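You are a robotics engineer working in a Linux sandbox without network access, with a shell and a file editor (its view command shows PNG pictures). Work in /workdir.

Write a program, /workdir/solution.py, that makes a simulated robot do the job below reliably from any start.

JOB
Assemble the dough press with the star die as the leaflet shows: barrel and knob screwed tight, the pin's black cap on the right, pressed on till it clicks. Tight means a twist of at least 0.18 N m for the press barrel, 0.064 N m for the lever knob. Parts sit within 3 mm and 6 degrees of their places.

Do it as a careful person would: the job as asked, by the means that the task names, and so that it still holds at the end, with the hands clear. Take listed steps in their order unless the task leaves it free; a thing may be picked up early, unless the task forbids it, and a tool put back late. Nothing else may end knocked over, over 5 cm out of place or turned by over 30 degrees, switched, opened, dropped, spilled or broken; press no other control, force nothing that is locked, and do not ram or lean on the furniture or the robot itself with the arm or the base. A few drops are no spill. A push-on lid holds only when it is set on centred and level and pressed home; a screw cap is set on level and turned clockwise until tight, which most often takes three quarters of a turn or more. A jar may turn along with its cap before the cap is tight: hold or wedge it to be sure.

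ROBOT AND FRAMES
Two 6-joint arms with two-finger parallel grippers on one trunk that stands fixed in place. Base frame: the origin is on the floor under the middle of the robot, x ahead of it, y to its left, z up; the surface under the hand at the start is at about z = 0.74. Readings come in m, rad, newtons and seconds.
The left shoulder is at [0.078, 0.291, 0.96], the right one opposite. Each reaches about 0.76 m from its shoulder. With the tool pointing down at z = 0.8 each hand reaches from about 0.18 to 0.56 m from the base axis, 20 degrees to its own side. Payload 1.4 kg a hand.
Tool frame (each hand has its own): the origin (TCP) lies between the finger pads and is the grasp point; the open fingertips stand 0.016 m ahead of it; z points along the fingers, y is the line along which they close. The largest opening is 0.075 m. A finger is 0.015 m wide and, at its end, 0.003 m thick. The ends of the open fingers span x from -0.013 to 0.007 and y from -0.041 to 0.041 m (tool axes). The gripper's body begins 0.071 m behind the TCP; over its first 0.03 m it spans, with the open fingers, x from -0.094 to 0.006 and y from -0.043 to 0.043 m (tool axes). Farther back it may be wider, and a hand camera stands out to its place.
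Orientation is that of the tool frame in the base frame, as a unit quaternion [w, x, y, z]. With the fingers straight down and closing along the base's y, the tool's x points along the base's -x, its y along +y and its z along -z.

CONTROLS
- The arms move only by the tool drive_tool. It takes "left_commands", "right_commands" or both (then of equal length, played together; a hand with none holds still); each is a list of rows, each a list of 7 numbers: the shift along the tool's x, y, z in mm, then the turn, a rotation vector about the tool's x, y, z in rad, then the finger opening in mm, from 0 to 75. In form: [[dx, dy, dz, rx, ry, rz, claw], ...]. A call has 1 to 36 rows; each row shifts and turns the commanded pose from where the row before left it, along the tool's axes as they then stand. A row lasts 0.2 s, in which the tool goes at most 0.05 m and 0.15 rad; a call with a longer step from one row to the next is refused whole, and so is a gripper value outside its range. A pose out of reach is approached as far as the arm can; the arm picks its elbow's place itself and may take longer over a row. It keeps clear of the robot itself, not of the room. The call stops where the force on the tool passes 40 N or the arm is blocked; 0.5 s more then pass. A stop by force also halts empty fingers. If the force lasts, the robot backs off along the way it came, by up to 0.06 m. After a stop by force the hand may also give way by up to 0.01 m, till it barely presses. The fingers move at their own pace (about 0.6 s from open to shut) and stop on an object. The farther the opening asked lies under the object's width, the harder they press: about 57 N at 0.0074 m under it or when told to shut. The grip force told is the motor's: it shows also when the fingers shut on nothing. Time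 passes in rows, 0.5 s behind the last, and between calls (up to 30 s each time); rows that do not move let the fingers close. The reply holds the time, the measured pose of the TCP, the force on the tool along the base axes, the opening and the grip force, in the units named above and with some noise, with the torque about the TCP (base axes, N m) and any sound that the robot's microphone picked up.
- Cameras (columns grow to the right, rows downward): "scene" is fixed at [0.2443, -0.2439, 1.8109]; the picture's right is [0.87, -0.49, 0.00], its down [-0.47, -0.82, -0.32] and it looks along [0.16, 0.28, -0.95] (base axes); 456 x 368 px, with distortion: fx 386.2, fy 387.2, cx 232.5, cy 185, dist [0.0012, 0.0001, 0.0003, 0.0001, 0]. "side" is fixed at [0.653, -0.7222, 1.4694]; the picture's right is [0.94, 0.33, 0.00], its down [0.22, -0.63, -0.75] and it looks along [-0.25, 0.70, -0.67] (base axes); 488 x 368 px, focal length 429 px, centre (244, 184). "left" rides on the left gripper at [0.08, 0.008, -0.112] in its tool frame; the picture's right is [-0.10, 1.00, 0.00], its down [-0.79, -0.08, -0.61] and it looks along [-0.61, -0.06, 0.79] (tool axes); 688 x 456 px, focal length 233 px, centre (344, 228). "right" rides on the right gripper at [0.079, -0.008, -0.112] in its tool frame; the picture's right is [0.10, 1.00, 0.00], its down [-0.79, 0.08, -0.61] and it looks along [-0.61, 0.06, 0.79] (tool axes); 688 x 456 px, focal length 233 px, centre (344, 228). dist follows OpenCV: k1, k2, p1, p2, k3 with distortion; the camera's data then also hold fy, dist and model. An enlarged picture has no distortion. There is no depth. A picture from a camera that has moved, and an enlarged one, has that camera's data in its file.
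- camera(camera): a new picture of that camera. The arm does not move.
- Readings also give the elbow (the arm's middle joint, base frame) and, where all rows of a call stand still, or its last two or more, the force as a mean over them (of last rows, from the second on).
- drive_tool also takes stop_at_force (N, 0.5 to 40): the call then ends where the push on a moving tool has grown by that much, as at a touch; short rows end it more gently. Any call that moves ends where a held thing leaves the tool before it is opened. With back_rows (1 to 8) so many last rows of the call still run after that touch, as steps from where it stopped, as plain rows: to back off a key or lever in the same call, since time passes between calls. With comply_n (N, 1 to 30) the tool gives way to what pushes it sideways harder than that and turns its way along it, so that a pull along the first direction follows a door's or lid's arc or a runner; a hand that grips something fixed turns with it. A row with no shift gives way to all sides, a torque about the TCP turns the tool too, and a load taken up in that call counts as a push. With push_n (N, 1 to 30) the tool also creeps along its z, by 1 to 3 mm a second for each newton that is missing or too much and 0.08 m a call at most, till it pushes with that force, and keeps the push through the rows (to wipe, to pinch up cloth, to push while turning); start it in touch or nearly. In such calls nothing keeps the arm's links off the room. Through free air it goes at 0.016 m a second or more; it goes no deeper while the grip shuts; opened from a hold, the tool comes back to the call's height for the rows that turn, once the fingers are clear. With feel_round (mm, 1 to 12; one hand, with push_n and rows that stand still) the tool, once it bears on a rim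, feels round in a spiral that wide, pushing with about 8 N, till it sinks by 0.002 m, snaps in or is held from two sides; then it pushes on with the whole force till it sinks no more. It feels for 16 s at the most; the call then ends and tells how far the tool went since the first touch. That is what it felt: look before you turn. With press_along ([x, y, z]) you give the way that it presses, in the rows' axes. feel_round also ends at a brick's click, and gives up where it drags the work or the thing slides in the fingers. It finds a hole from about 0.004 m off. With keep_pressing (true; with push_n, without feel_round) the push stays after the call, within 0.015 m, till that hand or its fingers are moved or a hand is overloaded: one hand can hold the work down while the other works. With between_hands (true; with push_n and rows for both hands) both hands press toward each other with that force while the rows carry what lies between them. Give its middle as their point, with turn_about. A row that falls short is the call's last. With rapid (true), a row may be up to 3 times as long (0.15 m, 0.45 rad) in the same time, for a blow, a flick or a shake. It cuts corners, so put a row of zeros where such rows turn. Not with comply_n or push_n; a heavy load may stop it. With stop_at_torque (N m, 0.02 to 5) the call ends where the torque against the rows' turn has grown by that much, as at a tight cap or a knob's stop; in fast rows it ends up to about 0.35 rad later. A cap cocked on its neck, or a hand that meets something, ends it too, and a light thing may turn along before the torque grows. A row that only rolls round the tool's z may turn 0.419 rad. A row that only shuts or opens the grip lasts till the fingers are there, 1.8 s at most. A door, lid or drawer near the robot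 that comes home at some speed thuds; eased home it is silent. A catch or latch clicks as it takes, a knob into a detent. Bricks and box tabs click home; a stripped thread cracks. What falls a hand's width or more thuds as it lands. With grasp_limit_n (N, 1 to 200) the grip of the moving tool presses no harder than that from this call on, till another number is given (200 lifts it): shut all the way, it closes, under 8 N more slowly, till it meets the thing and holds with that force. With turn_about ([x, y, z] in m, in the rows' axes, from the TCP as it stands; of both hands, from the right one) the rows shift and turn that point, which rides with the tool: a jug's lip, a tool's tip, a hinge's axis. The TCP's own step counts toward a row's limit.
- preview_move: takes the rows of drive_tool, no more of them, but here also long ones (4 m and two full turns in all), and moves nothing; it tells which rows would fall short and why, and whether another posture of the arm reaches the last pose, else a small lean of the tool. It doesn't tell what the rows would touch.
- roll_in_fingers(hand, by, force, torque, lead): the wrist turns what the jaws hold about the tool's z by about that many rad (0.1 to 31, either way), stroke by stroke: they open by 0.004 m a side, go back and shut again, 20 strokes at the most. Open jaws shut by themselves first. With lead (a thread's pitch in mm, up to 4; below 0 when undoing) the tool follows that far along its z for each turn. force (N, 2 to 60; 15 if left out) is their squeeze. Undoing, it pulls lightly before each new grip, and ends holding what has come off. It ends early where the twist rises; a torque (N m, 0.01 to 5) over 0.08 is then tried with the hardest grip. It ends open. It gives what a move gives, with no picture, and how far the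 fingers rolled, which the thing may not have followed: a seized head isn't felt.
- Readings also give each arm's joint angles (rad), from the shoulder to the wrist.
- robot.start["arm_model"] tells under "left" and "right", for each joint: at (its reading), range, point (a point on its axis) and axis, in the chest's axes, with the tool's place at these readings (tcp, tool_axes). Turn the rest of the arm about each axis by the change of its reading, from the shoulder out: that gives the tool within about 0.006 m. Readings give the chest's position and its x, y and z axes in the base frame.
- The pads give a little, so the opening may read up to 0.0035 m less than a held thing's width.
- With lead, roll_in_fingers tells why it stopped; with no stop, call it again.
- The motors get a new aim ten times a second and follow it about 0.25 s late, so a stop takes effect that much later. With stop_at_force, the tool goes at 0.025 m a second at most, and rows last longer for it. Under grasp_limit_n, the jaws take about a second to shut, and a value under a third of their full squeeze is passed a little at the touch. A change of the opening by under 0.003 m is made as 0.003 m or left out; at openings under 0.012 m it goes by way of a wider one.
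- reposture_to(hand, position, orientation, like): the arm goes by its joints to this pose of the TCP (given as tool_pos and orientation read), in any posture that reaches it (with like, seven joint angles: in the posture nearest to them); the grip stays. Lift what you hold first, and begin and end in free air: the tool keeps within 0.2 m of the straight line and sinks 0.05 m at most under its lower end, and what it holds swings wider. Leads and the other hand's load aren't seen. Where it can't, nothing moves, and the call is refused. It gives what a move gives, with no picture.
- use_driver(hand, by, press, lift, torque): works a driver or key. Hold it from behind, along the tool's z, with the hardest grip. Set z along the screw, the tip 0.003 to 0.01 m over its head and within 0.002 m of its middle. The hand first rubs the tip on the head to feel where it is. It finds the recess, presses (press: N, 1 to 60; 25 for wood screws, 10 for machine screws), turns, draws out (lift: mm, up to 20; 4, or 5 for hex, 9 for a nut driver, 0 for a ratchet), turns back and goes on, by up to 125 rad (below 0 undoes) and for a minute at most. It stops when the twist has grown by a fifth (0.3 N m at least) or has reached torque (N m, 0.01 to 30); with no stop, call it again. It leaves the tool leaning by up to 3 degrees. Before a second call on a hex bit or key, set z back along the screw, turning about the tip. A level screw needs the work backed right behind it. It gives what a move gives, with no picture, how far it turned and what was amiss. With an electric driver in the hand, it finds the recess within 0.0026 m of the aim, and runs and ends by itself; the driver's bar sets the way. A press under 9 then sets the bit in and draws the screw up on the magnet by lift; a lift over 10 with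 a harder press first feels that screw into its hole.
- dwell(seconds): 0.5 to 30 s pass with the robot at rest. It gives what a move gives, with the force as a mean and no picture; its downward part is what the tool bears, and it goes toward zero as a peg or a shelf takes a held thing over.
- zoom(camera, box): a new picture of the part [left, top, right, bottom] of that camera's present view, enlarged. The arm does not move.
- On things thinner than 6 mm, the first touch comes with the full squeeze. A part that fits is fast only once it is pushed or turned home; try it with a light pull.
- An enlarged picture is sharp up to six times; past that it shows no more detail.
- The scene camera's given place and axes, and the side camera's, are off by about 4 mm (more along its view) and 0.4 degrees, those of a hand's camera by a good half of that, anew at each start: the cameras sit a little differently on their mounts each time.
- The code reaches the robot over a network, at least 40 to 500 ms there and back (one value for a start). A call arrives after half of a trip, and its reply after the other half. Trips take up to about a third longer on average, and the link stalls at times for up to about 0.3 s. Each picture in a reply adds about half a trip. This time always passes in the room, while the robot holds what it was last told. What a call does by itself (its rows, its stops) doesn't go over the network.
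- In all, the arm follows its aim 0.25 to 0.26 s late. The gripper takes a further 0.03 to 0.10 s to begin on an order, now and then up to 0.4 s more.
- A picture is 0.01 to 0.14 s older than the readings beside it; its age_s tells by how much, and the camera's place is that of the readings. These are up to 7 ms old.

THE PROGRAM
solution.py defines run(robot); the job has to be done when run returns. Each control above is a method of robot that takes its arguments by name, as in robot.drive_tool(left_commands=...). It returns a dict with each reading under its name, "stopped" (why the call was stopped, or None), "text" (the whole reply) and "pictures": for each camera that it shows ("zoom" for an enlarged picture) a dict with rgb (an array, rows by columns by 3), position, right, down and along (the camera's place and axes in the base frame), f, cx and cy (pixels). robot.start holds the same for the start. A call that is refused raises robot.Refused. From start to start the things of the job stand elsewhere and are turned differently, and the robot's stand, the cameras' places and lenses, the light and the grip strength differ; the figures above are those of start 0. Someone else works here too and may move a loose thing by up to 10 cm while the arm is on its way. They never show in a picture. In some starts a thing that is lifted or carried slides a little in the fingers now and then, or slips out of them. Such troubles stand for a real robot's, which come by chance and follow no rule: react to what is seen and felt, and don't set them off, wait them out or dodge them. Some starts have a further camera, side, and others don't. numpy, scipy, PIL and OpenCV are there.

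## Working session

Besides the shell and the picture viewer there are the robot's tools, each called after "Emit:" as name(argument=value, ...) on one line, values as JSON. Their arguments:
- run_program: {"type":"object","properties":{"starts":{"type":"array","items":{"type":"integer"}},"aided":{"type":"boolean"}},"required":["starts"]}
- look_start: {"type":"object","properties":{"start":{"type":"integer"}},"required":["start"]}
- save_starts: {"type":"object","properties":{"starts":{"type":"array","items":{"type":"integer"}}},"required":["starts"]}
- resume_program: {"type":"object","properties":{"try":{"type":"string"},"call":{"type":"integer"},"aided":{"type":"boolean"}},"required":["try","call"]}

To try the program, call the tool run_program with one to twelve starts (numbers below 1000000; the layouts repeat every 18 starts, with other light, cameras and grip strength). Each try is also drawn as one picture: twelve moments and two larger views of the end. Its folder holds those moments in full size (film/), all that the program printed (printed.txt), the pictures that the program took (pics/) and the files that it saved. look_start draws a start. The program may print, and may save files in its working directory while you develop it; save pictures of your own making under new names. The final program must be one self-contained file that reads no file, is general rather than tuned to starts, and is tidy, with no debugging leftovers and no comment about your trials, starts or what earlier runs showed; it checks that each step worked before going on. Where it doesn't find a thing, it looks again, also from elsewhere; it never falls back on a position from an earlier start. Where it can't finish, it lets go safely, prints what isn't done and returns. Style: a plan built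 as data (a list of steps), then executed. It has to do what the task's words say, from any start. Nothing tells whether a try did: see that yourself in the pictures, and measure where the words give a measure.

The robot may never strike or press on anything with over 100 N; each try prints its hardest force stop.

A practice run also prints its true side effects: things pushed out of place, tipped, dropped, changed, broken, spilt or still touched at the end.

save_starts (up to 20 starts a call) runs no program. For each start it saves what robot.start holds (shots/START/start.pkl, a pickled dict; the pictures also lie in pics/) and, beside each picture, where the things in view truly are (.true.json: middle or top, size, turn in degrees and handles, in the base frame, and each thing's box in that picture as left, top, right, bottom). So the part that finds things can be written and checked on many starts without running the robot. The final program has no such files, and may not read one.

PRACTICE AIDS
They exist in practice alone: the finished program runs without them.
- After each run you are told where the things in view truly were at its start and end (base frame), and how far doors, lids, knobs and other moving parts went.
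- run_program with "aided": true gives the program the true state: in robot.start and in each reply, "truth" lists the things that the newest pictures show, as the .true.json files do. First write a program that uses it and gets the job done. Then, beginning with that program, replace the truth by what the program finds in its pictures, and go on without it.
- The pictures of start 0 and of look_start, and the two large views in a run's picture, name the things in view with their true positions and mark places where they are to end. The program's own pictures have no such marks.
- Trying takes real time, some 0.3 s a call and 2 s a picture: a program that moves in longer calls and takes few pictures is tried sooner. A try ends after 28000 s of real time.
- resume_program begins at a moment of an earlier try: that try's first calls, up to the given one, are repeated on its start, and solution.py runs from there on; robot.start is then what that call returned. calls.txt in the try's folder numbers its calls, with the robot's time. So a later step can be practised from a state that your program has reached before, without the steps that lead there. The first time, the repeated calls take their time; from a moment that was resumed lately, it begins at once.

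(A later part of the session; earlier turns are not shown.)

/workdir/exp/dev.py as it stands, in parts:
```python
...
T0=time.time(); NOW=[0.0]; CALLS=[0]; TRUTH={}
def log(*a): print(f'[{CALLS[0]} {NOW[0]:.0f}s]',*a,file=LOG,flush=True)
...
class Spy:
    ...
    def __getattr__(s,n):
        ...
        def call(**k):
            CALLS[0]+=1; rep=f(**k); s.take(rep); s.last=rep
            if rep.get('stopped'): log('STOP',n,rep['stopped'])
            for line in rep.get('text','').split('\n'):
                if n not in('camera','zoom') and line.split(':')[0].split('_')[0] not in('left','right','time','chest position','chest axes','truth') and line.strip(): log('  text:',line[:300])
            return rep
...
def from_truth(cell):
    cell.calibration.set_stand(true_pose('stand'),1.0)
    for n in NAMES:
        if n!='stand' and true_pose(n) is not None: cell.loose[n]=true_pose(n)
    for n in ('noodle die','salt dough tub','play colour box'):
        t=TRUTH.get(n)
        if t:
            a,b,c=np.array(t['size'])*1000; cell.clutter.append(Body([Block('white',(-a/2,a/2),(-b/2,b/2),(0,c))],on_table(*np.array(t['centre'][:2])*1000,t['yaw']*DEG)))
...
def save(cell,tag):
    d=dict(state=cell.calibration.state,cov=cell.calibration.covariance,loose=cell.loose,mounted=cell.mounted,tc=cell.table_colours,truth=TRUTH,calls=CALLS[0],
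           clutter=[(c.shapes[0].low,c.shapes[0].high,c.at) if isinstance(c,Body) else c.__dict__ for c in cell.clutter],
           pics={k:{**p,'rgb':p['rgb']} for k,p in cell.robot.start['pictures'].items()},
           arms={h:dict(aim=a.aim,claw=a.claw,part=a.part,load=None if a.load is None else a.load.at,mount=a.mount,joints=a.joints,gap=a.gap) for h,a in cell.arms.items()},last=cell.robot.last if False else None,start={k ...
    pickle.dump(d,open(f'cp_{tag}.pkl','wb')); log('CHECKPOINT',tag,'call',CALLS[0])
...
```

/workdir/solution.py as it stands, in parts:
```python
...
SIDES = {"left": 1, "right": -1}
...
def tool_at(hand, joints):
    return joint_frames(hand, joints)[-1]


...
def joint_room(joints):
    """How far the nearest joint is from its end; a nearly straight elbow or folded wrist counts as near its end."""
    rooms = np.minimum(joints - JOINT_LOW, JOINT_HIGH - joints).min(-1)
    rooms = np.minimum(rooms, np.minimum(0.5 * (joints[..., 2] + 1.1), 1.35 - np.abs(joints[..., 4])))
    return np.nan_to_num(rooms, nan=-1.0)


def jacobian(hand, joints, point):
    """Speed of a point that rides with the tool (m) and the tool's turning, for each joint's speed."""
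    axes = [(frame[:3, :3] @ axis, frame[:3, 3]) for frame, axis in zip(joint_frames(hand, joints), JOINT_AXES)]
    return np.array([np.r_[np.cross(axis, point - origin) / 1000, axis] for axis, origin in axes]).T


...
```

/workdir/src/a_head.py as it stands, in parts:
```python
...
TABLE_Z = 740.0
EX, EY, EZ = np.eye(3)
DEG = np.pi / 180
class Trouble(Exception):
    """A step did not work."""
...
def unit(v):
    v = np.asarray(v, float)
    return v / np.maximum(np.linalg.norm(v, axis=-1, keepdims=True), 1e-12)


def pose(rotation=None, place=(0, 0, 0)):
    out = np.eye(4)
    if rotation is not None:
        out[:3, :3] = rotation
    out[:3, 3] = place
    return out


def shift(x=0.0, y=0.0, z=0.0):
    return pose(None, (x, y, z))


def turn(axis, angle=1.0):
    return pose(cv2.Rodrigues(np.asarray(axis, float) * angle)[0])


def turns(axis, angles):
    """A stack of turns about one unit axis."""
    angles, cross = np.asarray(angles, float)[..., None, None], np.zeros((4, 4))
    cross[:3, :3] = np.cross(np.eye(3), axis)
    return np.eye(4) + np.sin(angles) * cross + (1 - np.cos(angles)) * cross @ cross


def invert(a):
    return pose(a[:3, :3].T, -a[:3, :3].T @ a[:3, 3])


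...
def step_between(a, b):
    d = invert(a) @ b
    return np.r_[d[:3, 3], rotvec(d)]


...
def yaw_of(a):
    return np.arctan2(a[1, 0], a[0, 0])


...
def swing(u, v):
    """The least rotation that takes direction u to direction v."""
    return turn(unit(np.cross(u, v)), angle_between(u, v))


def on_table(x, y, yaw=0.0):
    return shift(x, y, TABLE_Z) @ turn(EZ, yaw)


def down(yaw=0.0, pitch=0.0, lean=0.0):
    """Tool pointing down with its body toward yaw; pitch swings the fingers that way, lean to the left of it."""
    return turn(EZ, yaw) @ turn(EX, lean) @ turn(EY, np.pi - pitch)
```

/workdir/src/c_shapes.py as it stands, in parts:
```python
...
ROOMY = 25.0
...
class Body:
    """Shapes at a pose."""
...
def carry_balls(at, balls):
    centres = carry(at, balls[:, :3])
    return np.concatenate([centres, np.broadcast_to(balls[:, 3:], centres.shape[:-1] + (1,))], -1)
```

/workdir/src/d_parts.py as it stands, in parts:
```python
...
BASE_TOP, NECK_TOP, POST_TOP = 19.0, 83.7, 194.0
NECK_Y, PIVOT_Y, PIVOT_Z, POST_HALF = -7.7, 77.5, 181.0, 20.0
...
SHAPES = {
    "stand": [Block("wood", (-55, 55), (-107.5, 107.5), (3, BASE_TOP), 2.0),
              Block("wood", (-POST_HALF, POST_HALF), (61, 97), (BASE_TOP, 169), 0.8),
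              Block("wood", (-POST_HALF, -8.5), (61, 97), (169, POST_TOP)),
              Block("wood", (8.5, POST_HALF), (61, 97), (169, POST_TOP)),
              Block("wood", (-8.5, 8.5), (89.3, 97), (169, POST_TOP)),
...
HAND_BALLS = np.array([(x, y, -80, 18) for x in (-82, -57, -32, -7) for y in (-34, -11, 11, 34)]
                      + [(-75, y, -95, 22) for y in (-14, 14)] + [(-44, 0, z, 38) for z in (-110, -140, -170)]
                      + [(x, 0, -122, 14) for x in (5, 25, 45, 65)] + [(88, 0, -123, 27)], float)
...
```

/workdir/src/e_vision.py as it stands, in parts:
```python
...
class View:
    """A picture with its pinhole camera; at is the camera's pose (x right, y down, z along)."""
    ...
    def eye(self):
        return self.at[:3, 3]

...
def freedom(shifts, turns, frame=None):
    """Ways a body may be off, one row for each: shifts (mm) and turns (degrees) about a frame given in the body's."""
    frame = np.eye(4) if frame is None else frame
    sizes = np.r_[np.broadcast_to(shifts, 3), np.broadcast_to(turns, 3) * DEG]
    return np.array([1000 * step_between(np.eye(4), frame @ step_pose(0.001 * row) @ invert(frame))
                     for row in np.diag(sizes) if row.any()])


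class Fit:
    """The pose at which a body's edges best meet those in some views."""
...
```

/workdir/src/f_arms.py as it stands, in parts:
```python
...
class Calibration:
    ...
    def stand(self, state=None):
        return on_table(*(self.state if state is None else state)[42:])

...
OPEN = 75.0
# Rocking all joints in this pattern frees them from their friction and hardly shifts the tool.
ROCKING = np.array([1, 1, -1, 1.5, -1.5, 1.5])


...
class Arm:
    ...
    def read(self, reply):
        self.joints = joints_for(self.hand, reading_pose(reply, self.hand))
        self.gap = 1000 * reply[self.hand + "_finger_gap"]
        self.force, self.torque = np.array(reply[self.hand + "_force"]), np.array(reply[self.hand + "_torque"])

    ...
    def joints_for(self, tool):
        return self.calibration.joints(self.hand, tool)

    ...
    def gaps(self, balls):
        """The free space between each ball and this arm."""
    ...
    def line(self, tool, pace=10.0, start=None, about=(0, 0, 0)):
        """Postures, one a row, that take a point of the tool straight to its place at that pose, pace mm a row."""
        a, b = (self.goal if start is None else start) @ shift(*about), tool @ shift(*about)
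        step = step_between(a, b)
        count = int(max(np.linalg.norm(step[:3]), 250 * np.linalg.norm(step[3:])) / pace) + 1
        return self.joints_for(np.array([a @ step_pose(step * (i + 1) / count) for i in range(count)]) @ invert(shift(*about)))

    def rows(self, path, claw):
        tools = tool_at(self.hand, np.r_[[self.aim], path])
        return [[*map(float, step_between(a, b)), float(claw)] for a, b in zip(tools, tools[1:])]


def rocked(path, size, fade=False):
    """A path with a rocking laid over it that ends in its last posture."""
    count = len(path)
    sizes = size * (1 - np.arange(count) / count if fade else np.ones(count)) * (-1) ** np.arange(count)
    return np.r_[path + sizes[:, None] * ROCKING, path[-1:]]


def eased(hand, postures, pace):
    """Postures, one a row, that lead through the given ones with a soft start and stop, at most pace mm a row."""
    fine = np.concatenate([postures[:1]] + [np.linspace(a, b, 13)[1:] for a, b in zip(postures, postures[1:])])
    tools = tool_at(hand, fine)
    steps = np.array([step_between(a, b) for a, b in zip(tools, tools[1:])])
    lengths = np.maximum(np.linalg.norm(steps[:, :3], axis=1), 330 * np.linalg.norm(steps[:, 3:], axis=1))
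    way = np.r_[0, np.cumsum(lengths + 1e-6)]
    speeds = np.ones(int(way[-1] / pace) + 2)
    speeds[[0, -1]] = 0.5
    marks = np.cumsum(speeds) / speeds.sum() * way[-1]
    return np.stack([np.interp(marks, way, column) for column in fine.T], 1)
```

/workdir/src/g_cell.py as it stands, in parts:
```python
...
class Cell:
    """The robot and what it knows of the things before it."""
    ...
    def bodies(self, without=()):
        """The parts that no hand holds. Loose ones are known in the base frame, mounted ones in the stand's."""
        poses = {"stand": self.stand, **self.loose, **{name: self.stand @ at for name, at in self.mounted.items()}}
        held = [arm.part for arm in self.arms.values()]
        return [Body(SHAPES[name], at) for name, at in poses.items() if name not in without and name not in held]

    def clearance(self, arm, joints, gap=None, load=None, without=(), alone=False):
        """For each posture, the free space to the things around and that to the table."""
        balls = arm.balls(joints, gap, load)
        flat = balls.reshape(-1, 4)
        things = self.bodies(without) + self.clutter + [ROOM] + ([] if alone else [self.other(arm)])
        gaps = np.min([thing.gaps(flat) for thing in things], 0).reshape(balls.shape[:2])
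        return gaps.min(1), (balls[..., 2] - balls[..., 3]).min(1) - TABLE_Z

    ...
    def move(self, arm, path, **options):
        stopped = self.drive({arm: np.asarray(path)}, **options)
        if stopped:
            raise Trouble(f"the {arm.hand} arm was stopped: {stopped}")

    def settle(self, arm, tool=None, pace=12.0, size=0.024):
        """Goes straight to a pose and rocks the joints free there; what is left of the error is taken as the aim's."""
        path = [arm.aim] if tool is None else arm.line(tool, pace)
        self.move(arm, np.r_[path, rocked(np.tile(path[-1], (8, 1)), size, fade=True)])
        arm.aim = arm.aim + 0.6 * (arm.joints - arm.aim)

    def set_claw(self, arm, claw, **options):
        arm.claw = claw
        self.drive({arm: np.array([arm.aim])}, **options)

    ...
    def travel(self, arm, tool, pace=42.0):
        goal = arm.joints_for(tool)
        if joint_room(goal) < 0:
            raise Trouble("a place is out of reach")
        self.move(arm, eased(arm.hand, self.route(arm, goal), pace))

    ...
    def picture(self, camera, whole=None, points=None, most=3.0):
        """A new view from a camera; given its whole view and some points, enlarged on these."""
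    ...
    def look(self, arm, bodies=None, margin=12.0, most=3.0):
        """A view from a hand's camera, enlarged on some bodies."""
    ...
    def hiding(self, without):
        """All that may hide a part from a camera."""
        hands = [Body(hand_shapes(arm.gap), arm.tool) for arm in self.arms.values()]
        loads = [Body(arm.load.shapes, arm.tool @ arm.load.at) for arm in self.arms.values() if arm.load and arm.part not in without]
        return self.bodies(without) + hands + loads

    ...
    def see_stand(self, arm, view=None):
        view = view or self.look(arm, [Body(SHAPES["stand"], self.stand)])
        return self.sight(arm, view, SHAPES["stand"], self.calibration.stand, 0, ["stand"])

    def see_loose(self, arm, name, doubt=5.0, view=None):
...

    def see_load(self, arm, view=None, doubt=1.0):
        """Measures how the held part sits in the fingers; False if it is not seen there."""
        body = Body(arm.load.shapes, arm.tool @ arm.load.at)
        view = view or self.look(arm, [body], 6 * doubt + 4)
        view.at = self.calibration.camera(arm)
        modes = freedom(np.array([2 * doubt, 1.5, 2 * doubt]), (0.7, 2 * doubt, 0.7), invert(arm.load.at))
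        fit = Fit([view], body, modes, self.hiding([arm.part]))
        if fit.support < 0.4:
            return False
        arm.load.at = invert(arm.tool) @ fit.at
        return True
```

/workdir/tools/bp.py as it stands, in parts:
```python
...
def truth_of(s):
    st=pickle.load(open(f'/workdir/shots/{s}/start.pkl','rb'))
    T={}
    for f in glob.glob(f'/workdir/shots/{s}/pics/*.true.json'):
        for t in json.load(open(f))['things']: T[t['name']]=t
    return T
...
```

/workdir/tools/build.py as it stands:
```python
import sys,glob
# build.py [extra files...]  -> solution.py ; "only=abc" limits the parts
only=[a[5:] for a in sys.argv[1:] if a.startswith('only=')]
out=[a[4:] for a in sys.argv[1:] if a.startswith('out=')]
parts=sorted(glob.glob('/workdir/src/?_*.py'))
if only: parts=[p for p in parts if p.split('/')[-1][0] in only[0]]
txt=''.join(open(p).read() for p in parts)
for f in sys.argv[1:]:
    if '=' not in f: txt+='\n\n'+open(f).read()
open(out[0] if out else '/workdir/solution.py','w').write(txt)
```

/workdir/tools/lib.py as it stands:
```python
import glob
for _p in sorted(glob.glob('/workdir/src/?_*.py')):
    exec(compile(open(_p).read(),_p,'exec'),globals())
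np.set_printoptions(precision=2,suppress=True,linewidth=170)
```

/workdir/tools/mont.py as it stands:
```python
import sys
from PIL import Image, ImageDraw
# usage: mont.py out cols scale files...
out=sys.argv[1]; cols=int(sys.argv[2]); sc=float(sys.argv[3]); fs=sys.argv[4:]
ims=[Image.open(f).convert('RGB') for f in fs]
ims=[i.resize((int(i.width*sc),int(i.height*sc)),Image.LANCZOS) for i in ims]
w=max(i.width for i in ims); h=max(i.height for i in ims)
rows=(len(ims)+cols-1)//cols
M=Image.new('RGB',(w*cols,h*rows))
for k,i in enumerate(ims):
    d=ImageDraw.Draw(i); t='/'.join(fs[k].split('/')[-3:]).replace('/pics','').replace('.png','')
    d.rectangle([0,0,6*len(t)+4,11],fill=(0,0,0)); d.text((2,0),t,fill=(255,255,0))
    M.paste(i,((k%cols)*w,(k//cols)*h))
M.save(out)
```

View /workdir/view/a.png

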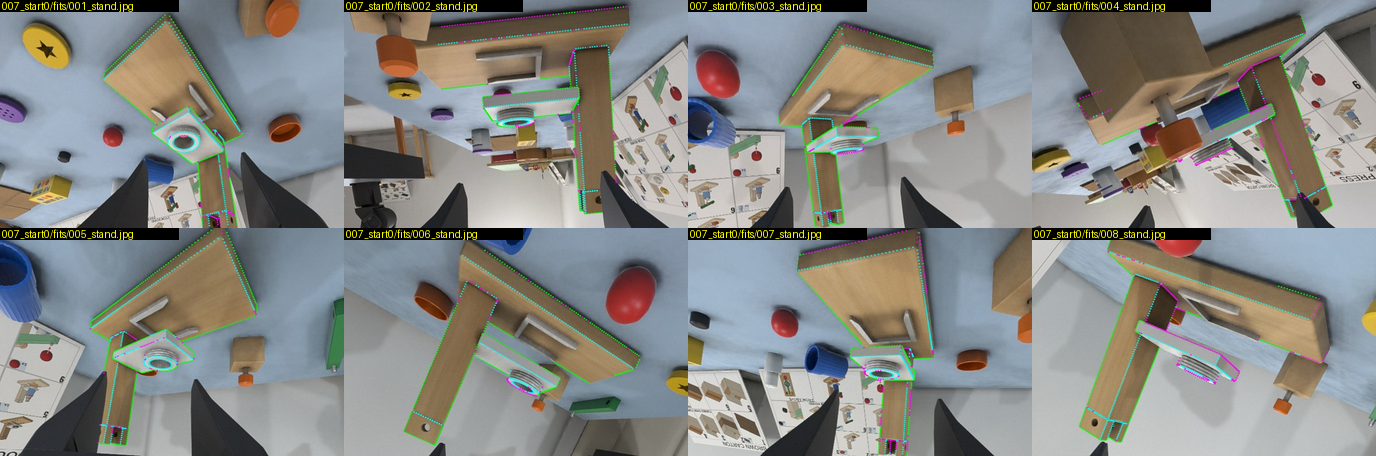

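```bash
cd /workdir && sed -i "s/line.split(':')\[0\].split('_')\[0\] not in('left','right','time','chest position','chest axes','truth') and line.strip()/not line.startswith(('left','right','time','chest','truth','stopped in')) and line.strip()/; s/log('STOP',n,rep\['stopped'\])/log('STOP',n,rep['stopped'][:110])/" exp/dev.py && cat > src/h_grips.py <<'E'


# ---------------------------------------------------------------- how the parts are held

ROLLS = turns(EZ, np.arange(24) * -15 * DEG)
HOVER = 45.0


class Handling:
    """The ways to hold a part. A point of the pads, depth along the fingers, meets its axis at some height."""

    def __init__(self, width, height, depth, tilts, liked=25, squeeze=30.0, headings=(0,), lengthwise=(0,), lift=HOVER):
        self.width, self.squeeze, self.lift = width, squeeze, lift
        self.rolls = ROLLS if headings == (0,) else ROLLS[:1]
        ways = list(itertools.product(tilts, headings, lengthwise))
        self.holds = np.array([shift(0, y, height) @ down(heading * DEG, tilt * DEG) @ shift(2.5, 0, -depth) for tilt, heading, y in ways])
        self.dislike = np.array([0.003 * abs(tilt - liked) + 0.001 * abs(y - lengthwise[0]) for tilt, _, y in ways])
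        self.wide, self.slack = min(width + 26, OPEN), min(width + 12, OPEN)


HANDLING = {
    "dish": Handling(54, 15, 9, range(0, 61, 10), 35, squeeze=15.0),
    "die": Handling(43, 11, 11.5, range(0, 56, 5)),
    "barrel": Handling(48, 50, 3, range(-60, 121, 10)),
    "piston": Handling(24, 66, 6, range(0, 71, 10)),
    "lever": Handling(16, 11.5, 9, range(-20, 51, 10), squeeze=45.0, headings=(90, -90), lengthwise=(0, 20, -20)),
    "pin": Handling(22, 63, 10, range(0, 56, 5), squeeze=60.0, lift=60.0),
    "cap": Handling(22, 11, 10, range(0, 56, 5), squeeze=60.0),
    "knob": Handling(34, 17, 7, range(0, 61, 10)),
}


def comfort(*postures):
    """A mark for a set of postures: positive if all of them keep clear of the joints' ends."""
    room = np.min([joint_room(joints) for joints in postures], 0)
    bent = np.nan_to_num(np.abs(postures[0][..., 4:]) @ [0.06, 0.04])
    return np.where(room > 0.07, 0.5 + np.minimum(room, 0.35) - bent, 0.0)


def rate_stances(cell, arm, tools, back, gap, without=(), tries=24):
    """Marks for tool poses (holds by rolls) that are reached along a line from back; 0 where one cannot be."""
    flat = tools.reshape(-1, 4, 4)
    postures = [arm.joints_for(shift(*back * share) @ flat) for share in (0, 0.4, 1)]
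    marks = comfort(*postures) * (carry_balls(flat, HAND_BALLS) @ [0, 0, 1, -1] > TABLE_Z).all(1)
    rank = np.argsort(np.argsort(-marks.reshape(tools.shape[:2]), 1), 1).ravel()
    marks[rank >= tries] = 0
    for joints in postures:
        left = np.flatnonzero(marks > 0)
        if len(left):
            around, above = cell.clearance(arm, joints[left], gap, without=without, alone=True)
            marks[left] = np.where((around > 2) & (above > 1), marks[left] - 0.012 * np.maximum(12 - around, 0) / 2, 0)
    return marks.reshape(tools.shape[:2])


class Stances:
    """For a part at a pose, the best tool pose and its mark for each arm and hold."""

    def __init__(self, cell, name, at, back, gap, without=(), tries=24, stroke=0):
        handling, self.at = HANDLING[name], at
        tools = at @ handling.rolls[None] @ handling.holds[:, None]
        marks = np.array([rate_stances(cell, arm, tools, np.asarray(back, float), gap, without, tries) for arm in cell.arms.values()])
        if stroke:
            run = np.cumprod([np.roll(marks, -i, 2) > 0 for i in range(9)], 0).sum(0)
            marks = np.where(run > stroke, marks + 0.03 * (run - 9), 0)
        self.marks = np.where(marks.max(2) > 0, marks.max(2) - handling.dislike, 0)
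        self.tools = tools[np.arange(len(tools)), marks.argmax(2)]


def lying(name, x, y, yaw):
    """The pose of a round part that lies on its side with its middle here and its top toward yaw."""
    height, middle, tilt = LYING[name]
    return on_table(x, y, yaw) @ shift(z=height) @ turn(EY, tilt * DEG) @ shift(z=-middle)


LYING = {"barrel": (25.5, 35, 93)}


def free_spots(cell, name, radius):
    """Places where a part can be put down for a new grip: one near each arm and one between them."""
    grid = np.array(list(itertools.product(range(290, 561, 15), range(-330, 331, 15))), float)
    balls = np.c_[grid, np.full(len(grid), TABLE_Z + 12), np.full(len(grid), radius + 25.0)]
    room = np.min([thing.gaps(balls) for thing in cell.bodies([name]) + cell.clutter], 0)
    reach = np.array([np.hypot(grid[:, 0] - 60, grid[:, 1] - 300 * side) for side in SIDES.values()])
    strains = [np.abs(reach[0] - 350), np.abs(reach[1] - 350), reach.max(0) - 350]
    return [grid[np.argmax(np.minimum(room, 20) + 10 * np.minimum(room + 12, 0) - 0.25 * strain)] for strain in strains]


def resting_poses(cell, name):
    yaws = np.arange(0, 360, 20) * DEG
    if name == "lever":
        return [on_table(x, y, yaw) for x, y in free_spots(cell, name, 60) for yaw in yaws]
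    spots = free_spots(cell, name, 35 if name == "barrel" else 22)
    poses = [on_table(x, y) for x, y in spots if name != "pin"]
    return poses + [lying(name, x, y, yaw) for x, y in spots for yaw in yaws if name in LYING]


class Carry:
    """One arm's way with a part: the hold, the tool poses at both ends, and where it rests if this is not yet its seat."""

    def __init__(self, cell, name, start, end, marks, rest=None):
        index = np.unravel_index(marks.argmax(), marks.shape)
        self.name, self.arm, self.mark, self.rest = name, list(cell.arms.values())[index[0]], marks.max(), rest
        self.hold, self.start, self.end = HANDLING[name].holds[index[1]], start.tools[index], end.tools[index]


def plan_carry(cell, name, seat):
    """The next carry that brings a loose part to the stances at its seat, by way of up to two rests if need be."""
    handling = HANDLING[name]
    start = Stances(cell, name, cell.loose[name], handling.lift * EZ, handling.wide)
    best = Carry(cell, name, start, seat, np.minimum(start.marks, seat.marks))
    if best.mark > 0.4:
        return best
    rests = [Stances(cell, name, at, HOVER * EZ, handling.wide, [name], tries=2) for at in resting_poses(cell, name)]
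    rests = [rest for rest in rests if min(body.gaps(Body(SHAPES[name], rest.at).balls()).min()
                                           for body in cell.bodies([name]) + cell.clutter) > 10]
    onward = seat.marks
    for _ in range(2):
        through = [np.minimum(rest.marks, np.minimum(rest.marks, onward).max()) * 0.75 for rest in rests]
        for rest, marks in zip(rests, through):
            best = max(best, Carry(cell, name, start, rest, np.minimum(start.marks, marks), rest.at), key=lambda c: c.mark)
        onward = np.max(through + [onward], 0)
    if best.mark <= 0:
        raise Trouble(f"no way to take the {name}")
    return best
E
cat > tools/t10.py <<'E'
from bp import *
import time,sys,os
os.chdir('/tmp'); exec(open('/workdir/exp/dev.py').read())
class R: pass
def mk(s):
    r=R(); r.start=pickle.load(open(f'/workdir/shots/{s}/start.pkl','rb')); TRUTH.clear(); TRUTH.update(truth_of(s))
    if not TRUTH: return None
    cell=Cell(r); from_truth(cell); return cell
SE={'dish':(shift(0,-50,19),(0,0,30),0),'die':(shift(0,NECK_Y,NECK_TOP-6+3),(0,0,30),0),'barrel':(shift(0,NECK_Y,74),(0,0,35),4),'piston':(shift(0,NECK_Y,97),(0,0,60),0),
 'lever':(shift(0,5,169),(0,0,35),0),'pin':(shift(34,PIVOT_Y,PIVOT_Z)@turn(EY,-90*DEG),(-66,0,0),0),'cap':(shift(21,PIVOT_Y,PIVOT_Z)@turn(EY,90*DEG),(28,0,0),0),'knob':(shift(0,-65,193),(0,0,28),4)}
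if __name__=='__main__':
  for s in map(int,sys.argv[1:]):
    cell=mk(s)
    if cell is None: continue
    o=[]
    for n,(at,back,stroke) in SE.items():
        if n not in cell.loose: continue
        t=time.time(); seat=Stances(cell,n,cell.stand@at,cell.stand[:3,:3]@back,HANDLING[n].slack,[n],stroke=stroke)
        k=0; txt=''
        try:
            while True:
                c=plan_carry(cell,n,seat); al=np.arctan2(-c.hold[2,0],-c.hold[2,2])/DEG; txt+=f'{c.arm.hand[0]}{al:.0f}({c.mark:.2f})'
                if c.rest is None or k>3: break
                cell.loose[n]=c.rest; k+=1; txt+='>'
        except Trouble as e: txt+=f'X seat {seat.marks.max():.2f}'
        o.append(f'{n} {txt} {time.time()-t:.0f}s'); del cell.loose[n]; cell.mounted[n]=at if n!='dish' else shift(0,NECK_Y,19)
    print(s,cell.stand[:2,3],round(yaw_of(cell.stand)/DEG),' | '.join(o))
E
cd tools && python3 t10.py 0 1 2 3 5 6 7 8 9 10 11 12 15 16 17
```

```text
0 [488.  72.] -90 dish l40(0.69) 0s | die l25(0.81) 0s | barrel r120(0.36)>r70(0.60) 1s | piston r40(0.74) 0s | lever l30(0.72) 0s | pin X seat 0.00 0s | cap r25(0.70) 0s | knob l30(0.78) 0s
1 [475.  33.] 99 dish X seat 0.00 0s | die l20(0.78) 0s | barrel r-50(0.24)>l60(0.31)>l20(0.42) 2s | piston l30(0.78) 0s | lever l30(0.76) 0s | pin X seat 0.00 0s | cap r0(0.40)>l25(0.54) 0s | knob l50(0.64) 0s
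2 [550.  -4.] -80 dish r40(0.70) 0s | die l35(0.78) 0s | barrel r-50(0.46)>l50(0.65) 1s | piston r40(0.72) 0s | lever l-10(0.44)>r40(0.59) 2s | pin X seat 0.54 0s | cap r35(0.66) 0s | knob r50(0.69) 0s
3 [518.  49.] 86 dish X seat 0.00 0s | die l25(0.70) 0s | barrel X seat 0.00 1s | piston r50(0.71) 0s | lever l30(0.77) 0s | pin X seat 0.56 0s | cap l35(0.66) 0s | knob l50(0.56) 0s
5 [507.  91.] -93 dish l40(0.70) 0s | die r40(0.77) 0s | barrel r60(0.48) 0s | piston l30(0.78) 0s | lever l10(0.54)>l30(0.72) 1s | pin X seat 0.00 0s | cap r25(0.70) 0s | knob l30(0.77) 0s
6 [607.  71.] -8 dish X seat 0.00 0s | die l45(0.73) 0s | barrel r-50(0.41)>r60(0.58) 1s | piston l50(0.72) 0s | lever X seat 0.00 1s | pin l0(0.48) 0s | cap X seat 0.00 0s | knob X seat 0.59 0s
7 [496.  88.] -88 dish l40(0.69) 0s | die l25(0.81) 0s | barrel l40(0.72) 0s | piston l40(0.75) 0s | lever l10(0.54)>l30(0.72) 1s | pin X seat 0.00 0s | cap r25(0.69) 0s | knob l30(0.78) 0s
8 [415.  34.] -86 dish l40(0.67) 0s | die l25(0.81) 0s | barrel r90(0.46)>r70(0.61) 1s | piston r30(0.77) 0s | lever r40(0.54)>l30(0.72) 1s | pin l15(0.36) 0s | cap r25(0.68) 0s | knob l20(0.79) 0s
9 [517.  52.] -82 dish l30(0.64) 0s | die l30(0.79) 0s | barrel r80(0.54) 0s | piston l30(0.76) 0s | lever l40(0.70) 0s | pin l15(0.39) 0s | cap r30(0.68) 0s | knob l30(0.75) 0s
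10 [548.  19.] -94 dish l40(0.69) 0s | die l35(0.78) 0s | barrel r110(0.34)>l60(0.58) 1s | piston r50(0.72) 0s | lever l-20(0.45)>l40(0.60) 1s | pin X seat 0.00 0s | cap r25(0.70) 0s | knob l40(0.70) 0s
11 [511.  23.] -84 dish r40(0.69) 0s | die l25(0.81) 0s | barrel r120(0.40)>l60(0.64) 1s | piston r40(0.75) 0s | lever l40(0.67) 0s | pin l15(0.42) 0s | cap r30(0.67) 0s | knob l40(0.72) 0s
12 [402.  56.] 81 dish X seat 0.00 0s | die r20(0.76) 0s | barrel X seat 0.68 1s | piston r30(0.76) 0s | lever l20(0.78) 0s | pin X seat 0.00 0s | cap r15(0.49)>l35(0.66) 0s | knob l40(0.73) 0s
15 [505.  33.] -96 dish l40(0.69) 0s | die l25(0.81) 0s | barrel r-50(0.46)>l50(0.66) 1s | piston l30(0.77) 0s | lever l0(0.53)>l40(0.70) 2s | pin X seat 0.00 0s | cap r25(0.70) 0s | knob l30(0.75) 0s
16 [610.  77.] -1 dish X seat 0.00 0s | die l45(0.72) 0s | barrel r100(0.24)>r80(0.56) 1s | piston l50(0.72) 0s | lever X seat 0.00 1s | pin l0(0.48) 0s | cap X seat 0.00 0s | knob X seat 0.57 0s
17 [463. 119.] -83 dish l40(0.68) 0s | die l25(0.81) 0s | barrel r110(0.44)>l60(0.61) 1s | piston r50(0.72) 0s | lever X seat 0.78 1s | pin X seat 0.00 0s | cap r25(0.69) 0s | knob l20(0.80) 0s
```

```bash
cd /workdir && python3 - <<'E'
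p='src/f_arms.py'; s=open(p).read()
s=s.replace('''# Rocking all joints in this pattern frees them from their friction and hardly shifts the tool.
ROCKING = np.array([1, 1, -1, 1.5, -1.5, 1.5])
''','''STIFFNESS = np.array([80, 80, 80, 10, 10, 10])
# How far a joint trails its aim through friction.
TRAIL = np.array([8, 13, 13, 11, 10, 8]) / 1000
SWAYS = unit([way for way in itertools.product((-2, -1, 0, 1, 2), repeat=3) if way > (0, 0, 0)])
''')
a=s.index('def rocked('); b=s.index('def eased(')
s=s[:a]+s[b:]
s=s.replace('''    def rows(self, path, claw):''','''    def rocked(self, path, sway=0.016, fade=False, about=(0, 0, 8)):
        """A path with a slight rocking about a point of the tool laid over it, which keeps all joints free of friction."""
        rates = jacobian(self.hand, path[-1], carry(tool_at(self.hand, path[-1]), about))
        ways = np.linalg.solve(rates, np.c_[0 * SWAYS, SWAYS].T).T
        way = ways[(np.abs(ways).min(1) / np.abs(ways).max(1)).argmax()]
        sizes = (-1) ** np.arange(len(path)) * (1 - np.arange(len(path)) / len(path) * fade)
        return np.r_[path + sizes[:, None] * (sway * way / np.abs(way).max() * 1.5 + 1.25 * np.sign(way) * TRAIL), path[-1:]]

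    def strain(self, force, about=(0, 0, 0), torque=(0, 0, 0)):
        """How far the aim has to lie beyond the joints for a point of the tool to exert a force (base axes)."""
        rates = jacobian(self.hand, self.joints, carry(tool_at(self.hand, self.joints), about))
        return rates.T @ np.r_[force, torque] / STIFFNESS

    def rows(self, path, claw):''')
open(p,'w').write(s)
p='src/g_cell.py'; s=open(p).read()
a=s.index('    def settle('); b=s.index('    def set_claw')
s=s[:a]+'''    def settle(self, arm, tool=None, pace=12.0, within=None, about=(0, 0, 8)):
        """Goes straight to a pose and rocks the joints free there; what is left of the error is taken as the aim's."""
        tool = arm.goal if tool is None else tool
        for _ in range(3):
            path = arm.line(tool, pace)
            self.move(arm, np.r_[path[:-1], arm.rocked(np.tile(path[-1], (8, 1)), fade=True, about=about)])
            arm.aim = arm.aim + 0.7 * (arm.joints - arm.aim)
            if within is None or np.linalg.norm(carry(arm.tool, about) - carry(tool, about)) < within:
                break

'''+s[b:]
s=s.replace('''    def see_load(''','''    def see_mounted(self, arm, name, at, shifts=2.0, tilts=2.0):
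        """Where a part that should be at this pose in the stand's frame is seen to be, or None."""
        stand = self.see_stand(arm)
        if stand is None:
            return None
        body = Body(SHAPES[name], stand @ at)
        view = self.look(arm, [body], 6 + 2 * np.max(shifts))
        fit = Fit([view], body, freedom(shifts, (tilts, tilts, tilts)), self.hiding([name]))
        return invert(stand) @ fit.at if fit.support > 0.4 and fit.count > 15 else None

    def see_load(''')
open(p,'w').write(s)
E
cat > src/i_handle.py <<'E'


# ---------------------------------------------------------------- taking parts and putting them down

def park(cell, arm):
    goal = shift(225, 335 * SIDES[arm.hand], 1010) @ down(0, 5 * DEG)
    if np.linalg.norm(arm.goal[:3, 3] - goal[:3, 3]) > 30:
        cell.travel(arm, goal)


def go_alone(cell, arm, tool):
    """Travels to a pose, with the other arm out of the way."""
    other = cell.other(arm)
    ahead = arm.balls(np.linspace(arm.aim, arm.joints_for(tool), 8), load=arm.load).reshape(-1, 4)
    if other.gaps(ahead + [0, 0, 0, 15]).min() < ROOMY:
        park(cell, other)
    cell.travel(arm, tool)


def holds_it(arm):
    return abs(arm.gap - HANDLING[arm.part].width + 1) < 4.5


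def let_go(cell, arm, opening, back):
    """Opens the fingers and draws the hand back."""
    cell.set_claw(arm, opening)
    arm.part, arm.load = None, None
    cell.move(arm, arm.line(shift(*back) @ arm.goal, 16))


def pick(cell, carry):
    """Takes a part from the table; False if it is not where it was or does not come along."""
    arm, name, handling = carry.arm, carry.name, HANDLING[carry.name]
    relative, before = invert(cell.loose[name]) @ carry.start, cell.loose[name]
    arm.claw = handling.wide
    go_alone(cell, arm, shift(z=handling.lift) @ carry.start)
    if cell.see_loose(arm, name) is None:
        return False
    cell.settle(arm, cell.loose[name] @ relative, within=1.5)
    cell.set_claw(arm, 0.0, grasp_limit_n=handling.squeeze)
    held = invert(arm.tool) @ cell.loose[name]
    arm.part, arm.load = name, Body(SHAPES[name], shift(y=-(held @ carry.hold)[1, 3]) @ held)
    if not holds_it(arm):
        let_go(cell, arm, handling.wide, handling.lift * EZ)
        return False
    lift = arm.line(shift(z=handling.lift) @ arm.goal, 5 if name == "pin" else 12)
    cell.move(arm, arm.rocked(lift, 0.004) if name == "pin" else lift)
    del cell.loose[name]
    cell.see_load(arm)
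    return True


def upright_on(at, target):
    """A round part's pose moved onto a target with the least turning."""
    return pose(swing(at[:3, 2], target[:3, 2])[:3, :3] @ at[:3, :3], target[:3, 3])


def tool_for(arm, target):
    """The tool pose that brings the held part to a pose."""
    if arm.part != "lever":
        target = upright_on(arm.goal @ arm.load.at, target)
    return target @ invert(arm.load.at)


def put_down(cell, carry):
    arm, name = carry.arm, carry.name
    go_alone(cell, arm, shift(z=HOVER) @ carry.end)
    cell.see_load(arm)
    cell.settle(arm, tool_for(arm, shift(z=4) @ carry.rest), within=2)
    cell.move(arm, arm.rocked(arm.line(tool_for(arm, shift(z=-1) @ carry.rest), 1.3), 0.002))
    cell.loose[name] = carry.rest
    let_go(cell, arm, HANDLING[name].wide, HOVER * EZ)
    cell.see_loose(arm, name)


def fetch(cell, name, seat, back, stroke=0):
    """Brings a part to where it stands back from its seat (both in the stand's frame); returns the arm that has it."""
    for _ in range(8):
        way = cell.stand[:3, :3] @ back
        stances = Stances(cell, name, cell.stand @ seat, way, HANDLING[name].slack, [name], stroke=stroke)
        carry = plan_carry(cell, name, stances)
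        if not pick(cell, carry):
            continue
        if carry.rest is not None:
            put_down(cell, carry)
            continue
        go_alone(cell, carry.arm, shift(*way) @ carry.end)
        return carry.arm
    raise Trouble(f"the {name} could not be fetched")


def align(cell, arm, seat, tip=(0, 0, 0), within=0.7):
    """Brings the held part to a pose in the stand's frame by sight; returns the stand's pose as this hand sees it."""
    for _ in range(4):
        stand = cell.see_stand(arm)
        if stand is None or not cell.see_load(arm):
            raise Trouble(f"the {arm.part} or the stand is not seen")
        about, goal = carry(arm.load.at, tip), tool_for(arm, stand @ seat)
        if np.linalg.norm(carry(arm.tool, about) - carry(goal, about)) < within:
            break
        near = np.linalg.norm(step_between(arm.tool, goal)[:3]) < 4
        cell.settle(arm, goal, within=within, about=about)
        if near:
            break
    return stand
E
cat > exp/calib.py <<'E'
def lookouts(cell,arm,target):
    out=[]
    heading=np.arctan2(target[1]-300*SIDES[arm.hand],target[0]-60)
    for dy,pitch,lean,d in itertools.product(np.arange(-45,46,15),np.arange(0,51,10),(-20,0,20),(110,150,200)):
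        out.append(shift(*target)@down(heading+dy*DEG,pitch*DEG,lean*DEG)@shift(20,0,-d))
    out=np.array(out); q=arm.joints_for(out); out=out[(joint_room(q)>0.15)&(np.abs(np.nan_to_num(q[:,5]))<1.3)]; return out
def calibrate(cell):
    for arm in cell.arms.values():
        park(cell,cell.other(arm))
        c=lookouts(cell,arm,carry(cell.stand,[0,10,70])); q=arm.joints_for(c)
        ok=np.minimum(*cell.clearance(arm,q))>24; c,q=c[ok],q[ok]
        seen=[np.median(q,0)]
        for k in range(3):
            d=np.min([np.linalg.norm(q-s,axis=1) for s in seen],0); i=d.argmin() if k==0 else d.argmax(); seen.append(q[i])
            cell.travel(arm,c[i]); r=cell.see_stand(arm)
def where(cell,arm,stand,tag):
    d=invert(stand)@arm.tool@arm.load.at
    log(tag,'part in stand',d[:3,3],'axis',d[:3,2]/DEG,'F',arm.force,'T',arm.torque,'gap',arm.gap)
def snap(cell,tag,point,r=60,cams=('side','scene')):
    for cam in cams:
        if cam not in cell.robot.start['pictures']: continue
        v=cell.picture(cam,View(cell.robot.start['pictures'][cam]),point+r*np.r_[np.eye(3),-np.eye(3)],6)
        Image.fromarray(v.rgb.astype(np.uint8)).save(f'fits/s{CALLS[0]:03d}_{tag}_{cam}.jpg',quality=90)
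E
cat > exp/e4.py <<'E'
def run(robot):
    robot=Spy(robot); cell=Cell(robot); from_truth(cell); calibrate(cell); save(cell,'cal')
    # dish
    arm=fetch(cell,'dish',shift(0,-52,BASE_TOP),np.array([0,-25,30.]))
    stand=align(cell,arm,shift(0,-72,BASE_TOP+5),within=1.0); where(cell,arm,stand,'aligned')
    p=arm.line(tool_for(arm,stand@shift(0,-70,BASE_TOP+1.2)),2); p=np.r_[p,arm.line(tool_for(arm,stand@shift(0,-52,BASE_TOP+.5)),3,start=tool_for(arm,stand@shift(0,-70,BASE_TOP+1.2)))]
    cell.move(arm,arm.rocked(p,0.003)); where(cell,arm,stand,'slid'); snap(cell,'dish',carry(stand,[0,-40,40]))
    cell.mounted['dish']=shift(0,-52,BASE_TOP); let_go(cell,arm,68,stand[:3,:3]@[0,-25,40])
    at=cell.see_mounted(arm,'dish',cell.mounted['dish']); log(at); save(cell,'dishdown')
    # die
    arm=fetch(cell,'die',shift(0,NECK_Y,NECK_TOP-3),np.array([0,0,30.]))
    stand=align(cell,arm,shift(0,NECK_Y,NECK_TOP+5)); where(cell,arm,stand,'aligned'); snap(cell,'die',carry(stand,[0,NECK_Y,90]),40)
    for z in (2,-1,-4,-7):
        cell.move(arm,arm.rocked(arm.line(tool_for(arm,stand@shift(0,NECK_Y,NECK_TOP+z)),0.8),0.003)); where(cell,arm,stand,f'down {z}')
    snap(cell,'die2',carry(stand,[0,NECK_Y,90]),40)
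    cell.mounted['die']=shift(0,NECK_Y,NECK_TOP-6); let_go(cell,arm,56,30*EZ)
    at=cell.see_mounted(arm,'die',cell.mounted['die']); log(at); save(cell,'die')
    arm=fetch(cell,'barrel',shift(0,NECK_Y,NECK_TOP),np.array([0,0,35.])); save(cell,'barrelheld')
    stand=align(cell,arm,shift(0,NECK_Y,NECK_TOP+14)); where(cell,arm,stand,'aligned'); snap(cell,'barrel',carry(stand,[0,NECK_Y,100]),50); save(cell,'barrelaligned')
    for z in (10,7,4,1,-2,-5,-8):
        cell.move(arm,arm.rocked(arm.line(tool_for(arm,stand@shift(0,NECK_Y,NECK_TOP+z)),0.8),0.003)); where(cell,arm,stand,f'down {z}')
    snap(cell,'barrel2',carry(stand,[0,NECK_Y,100]),50)
    log('real',time.time()-T0)
E
python3 tools/build.py exp/dev.py exp/calib.py exp/e4.py
```

```text
(no output)
```

Emit:
run_program(starts=[0], aided=true)

```text
start 0: the program crashed; ended at 99 s after 53 calls; force stops 0; side effects: press die is still touched; picture: runs/008_start0/film.png
truly, at the start (base frame, m): press stand middle [0.488, 0.072, 0.837], turned -90.0 degrees; catch dish middle [0.634, 0.193, 0.751], turned 121.0 degrees; star die middle [0.325, -0.003, 0.747], turned 147.0 degrees; press piston middle [0.591, -0.231, 0.777], turned -70.0 degrees; press lever middle [0.308, 0.255, 0.756], turned 178.0 degrees; pivot pin middle [0.418, 0.215, 0.78], turned 63.0 degrees; press barrel middle [0.585, -0.085, 0.766], turned 24.0 degrees; pin cap middle [0.438, -0.214, 0.749], turned -80.0 degrees; lever knob middle [0.456, -0.069, 0.757], turned 126.0 degrees; salt dough tub middle [0.358, -0.38, 0.771], turned -78.0 degrees; pin block middle [0.418, 0.215, 0.762], turned -117.0 degrees; brown carton left bottom flap middle [0.323, -0.565, 0.748], turned to 0.0 degrees (shut 90.0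, open 0.0); brown carton front bottom flap middle [0.319, -0.595, 0.742], turned to 0.0 degrees (shut 90.0, open 0.0); brown carton left wall middle [0.403, -0.565, 0.748], turned to 2.0 degrees (shut 90.0, open 0.0); play colour box middle [0.483, -0.375, 0.765], turned -97.0 degrees; brown carton middle [0.403, -0.595, 0.742], turned -90.0 degrees
truly, at the end (base frame, m): press stand middle [0.488, 0.072, 0.837], turned -90.0 degrees; catch dish middle [0.435, 0.071, 0.771], turned 134.0 degrees; star die middle [0.48, 0.072, 0.835], turned 166.0 degrees; press piston middle [0.591, -0.231, 0.777], turned -70.0 degrees; press lever middle [0.308, 0.255, 0.756], turned 178.0 degrees; pivot pin middle [0.418, 0.215, 0.78], turned 63.0 degrees; press barrel middle [0.585, -0.085, 0.766], turned 24.0 degrees; pin cap middle [0.438, -0.214, 0.749], turned -80.0 degrees; lever knob middle [0.456, -0.069, 0.757], turned 126.0 degrees; pin block middle [0.418, 0.215, 0.762], turned -117.0 degrees; salt dough tub middle [0.358, -0.38, 0.771], turned -78.0 degrees; noodle die middle [0.328, -0.15, 0.747], turned 90.0 degrees; play colour box middle [0.483, -0.375, 0.765], turned -97.0 degrees; brown carton left bottom flap middle [0.323, -0.565, 0.748], turned to 0.0 degrees (shut 90.0, open 0.0); dough press leaflet middle [0.77, -0.163, 0.873], turned -93.0 degrees; brown carton front bottom flap middle [0.319, -0.595, 0.742], turned to 0.0 degrees (shut 90.0, open 0.0)
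truly, parts that move: brown carton left bottom flap turns from 90 (shut) to 0 (open) degrees: 0 at the start, 0 to 0 on the way, 0 at the end; brown carton front bottom flap turns from 90 (shut) to 0 (open) degrees: 0 at the start, 0 to 0 on the way, 0 at the end; brown carton left wall turns from 90 (shut) to 0 (open) degrees: 2 at the start, 2 to 2 on the way, 2 at the end; door lever turns from 0 (shut) to 40 (open) degrees: -0 at the start, -0 to -0 on the way, -0 at the end
Traceback (most recent call last):
  File "solution.py", line 1357, in run
    stand=align(cell,arm,shift(0,NECK_Y,NECK_TOP+5)); where(cell,arm,stand,'aligned'); snap(cell,'die',carry(stand,[0,NECK_Y,90]),40)
  File "solution.py", line 1230, in align
    raise Trouble(f"the {arm.part} or the stand is not seen")
<run_path>.Trouble: the die or the stand is not seen
```

```bash
cd /workdir && cut -c1-220 runs/008_start0/log.txt; python3 tools/mont.py view/a.png 4 0.55 $(ls runs/008_start0/fits/*.jpg | tail -n +7)
```

```text
[3 4s]    fit 001_stand sup 0.86 n 685 f 380 moved [14.7  9.6 17.9  3.7 -2.5  1.2] sd [0.2 0.2 0.3 0.2 0.1 0.1]
[5 7s]    fit 002_stand sup 0.77 n 580 f 420 moved [-5.  -2.4 -5.8 -0.2  0.  -0.1] sd [0.5 0.3 0.2 0.1 0.2 0.2]
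[7 12s]    fit 003_stand sup 0.90 n 683 f 425 moved [ 2.6  2.   9.   0.5  0.1 -0.3] sd [0.2 0.4 0.2 0.1 0.1 0.1]
[10 19s]    fit 004_stand sup 0.88 n 717 f 371 moved [-6.4 -5.  -0.2 -2.   2.4 -2.9] sd [0.2 0.2 0.2 0.1 0.1 0.1]
[12 22s]    fit 005_stand sup 0.72 n 392 f 366 moved [ 0.3  0.3  4.9  0.  -0.5  0.6] sd [0.3 0.6 0.2 0.2 0.2 0.2]
[14 27s]    fit 006_stand sup 0.78 n 672 f 333 moved [ 2.5 -1.4 -3.5 -0.   0.1  0.5] sd [0.3 0.1 0.1 0.1 0.1 0.2]
[14 27s] CHECKPOINT cal call 14
[16 31s]    fit 007_dish sup 0.55 n 462 f 699 moved [ 3.1  1.3 -2.2  0.1 -0.2  0. ] sd [0.2 0.2 0.2 0.1 0.1 5. ]
[21 41s]    fit 008_dish sup 0.48 n 508 f 699 moved [-5.   3.7  0.8 -0.5  0.3 -0.2] sd [0.3 0.2 0.1 0.1 0.1 0.7]
[24 54s]    fit 009_stand sup 0.62 n 191 f 321 moved [-2.1 -1.7  2.1  0.2 -0.1  0.1] sd [0.5 0.6 0.2 0.2 0.2 0.2]
[25 54s]    fit 010_dish sup 0.49 n 494 f 697 moved [-0.   0.3 -1.8 -0.1 -0.  -0. ] sd [0.2 0.2 0.1 0.1 0.1 0.7]
[29 63s]    fit 011_stand sup 0.52 n 199 f 343 moved [-0.1 -0.1 -0.4  0.1 -0.   0. ] sd [0.3 0.5 0.3 0.2 0.2 0.2]
[30 63s]    fit 012_dish sup 0.41 n 492 f 697 moved [-0.   0.2  0.1  0.1 -0.1 -0. ] sd [0.3 0.2 0.1 0.1 0.1 0.7]
[32 69s] aligned part in stand [  0.15 -71.75  24.57] axis [-0.01 -0.08 57.3 ] F [-0.1  0.2 -0.1] T [-0.01 -0.01  0.04] gap 53.1
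[33 72s] slid part in stand [  0.07 -52.09  22.25] axis [-0.51 -0.27 57.29] F [-0.4  0.5  0.7] T [-0.02  0.01 -0.03] gap 53.1
[38 76s]    fit 013_stand sup 0.75 n 303 f 323 moved [ 1.  -0.2 -0.8  0.2  0.   0.1] sd [0.3 0.4 0.2 0.2 0.2 0.2]
[39 76s]    fit 014_dish sup 0.61 n 418 f 699 moved [ 0.5  1.1  1.5 -0.4  0.1 -0. ] sd [0.1 0.4 0.2 0.2 0.2 2. ]
[39 76s] [[  1.     0.     0.     0.45]
 [ -0.     1.     0.01 -50.92]
 [ -0.    -0.01   1.    20.51]
 [  0.     0.     0.     1.  ]]
[39 76s] CHECKPOINT dishdown call 39
[41 79s]    fit 015_die sup 0.75 n 330 f 697 moved [-1.9  1.6  2.4  0.2  0.1  0. ] sd [0.3 0.1 0.3 0.2 0.2 5. ]
[47 92s]    fit 016_die sup 0.57 n 331 f 699 moved [ 0.5 -0.7  1.7  0.6  0.1  0. ] sd [0.5 0.2 0.3 0.3 0.3 0.7]
[49 94s]    fit 017_stand sup 0.82 n 420 f 294 moved [ 0.3  0.2  0.1  0.  -0.   0.2] sd [0.2 0.2 0.3 0.1 0.1 0.1]
[50 94s]    fit 018_die sup 0.53 n 335 f 699 moved [ 0.4 -0.1  0.1  0.2 -0.2  0. ] sd [0.4 0.2 0.3 0.3 0.3 0.7]
[52 98s]    fit 019_stand sup 0.78 n 305 f 233 moved [-0.   0.2  1.  -0.1 -0.   0.2] sd [0.2 0.3 0.3 0.1 0.1 0.1]
[53 98s]    fit 020_die sup 0.37 n 337 f 699 moved [ 0.3 -0.   0.2 -0.1 -0.1 -0. ] sd [0.5 0.2 0.3 0.3 0.4 0.7]
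```

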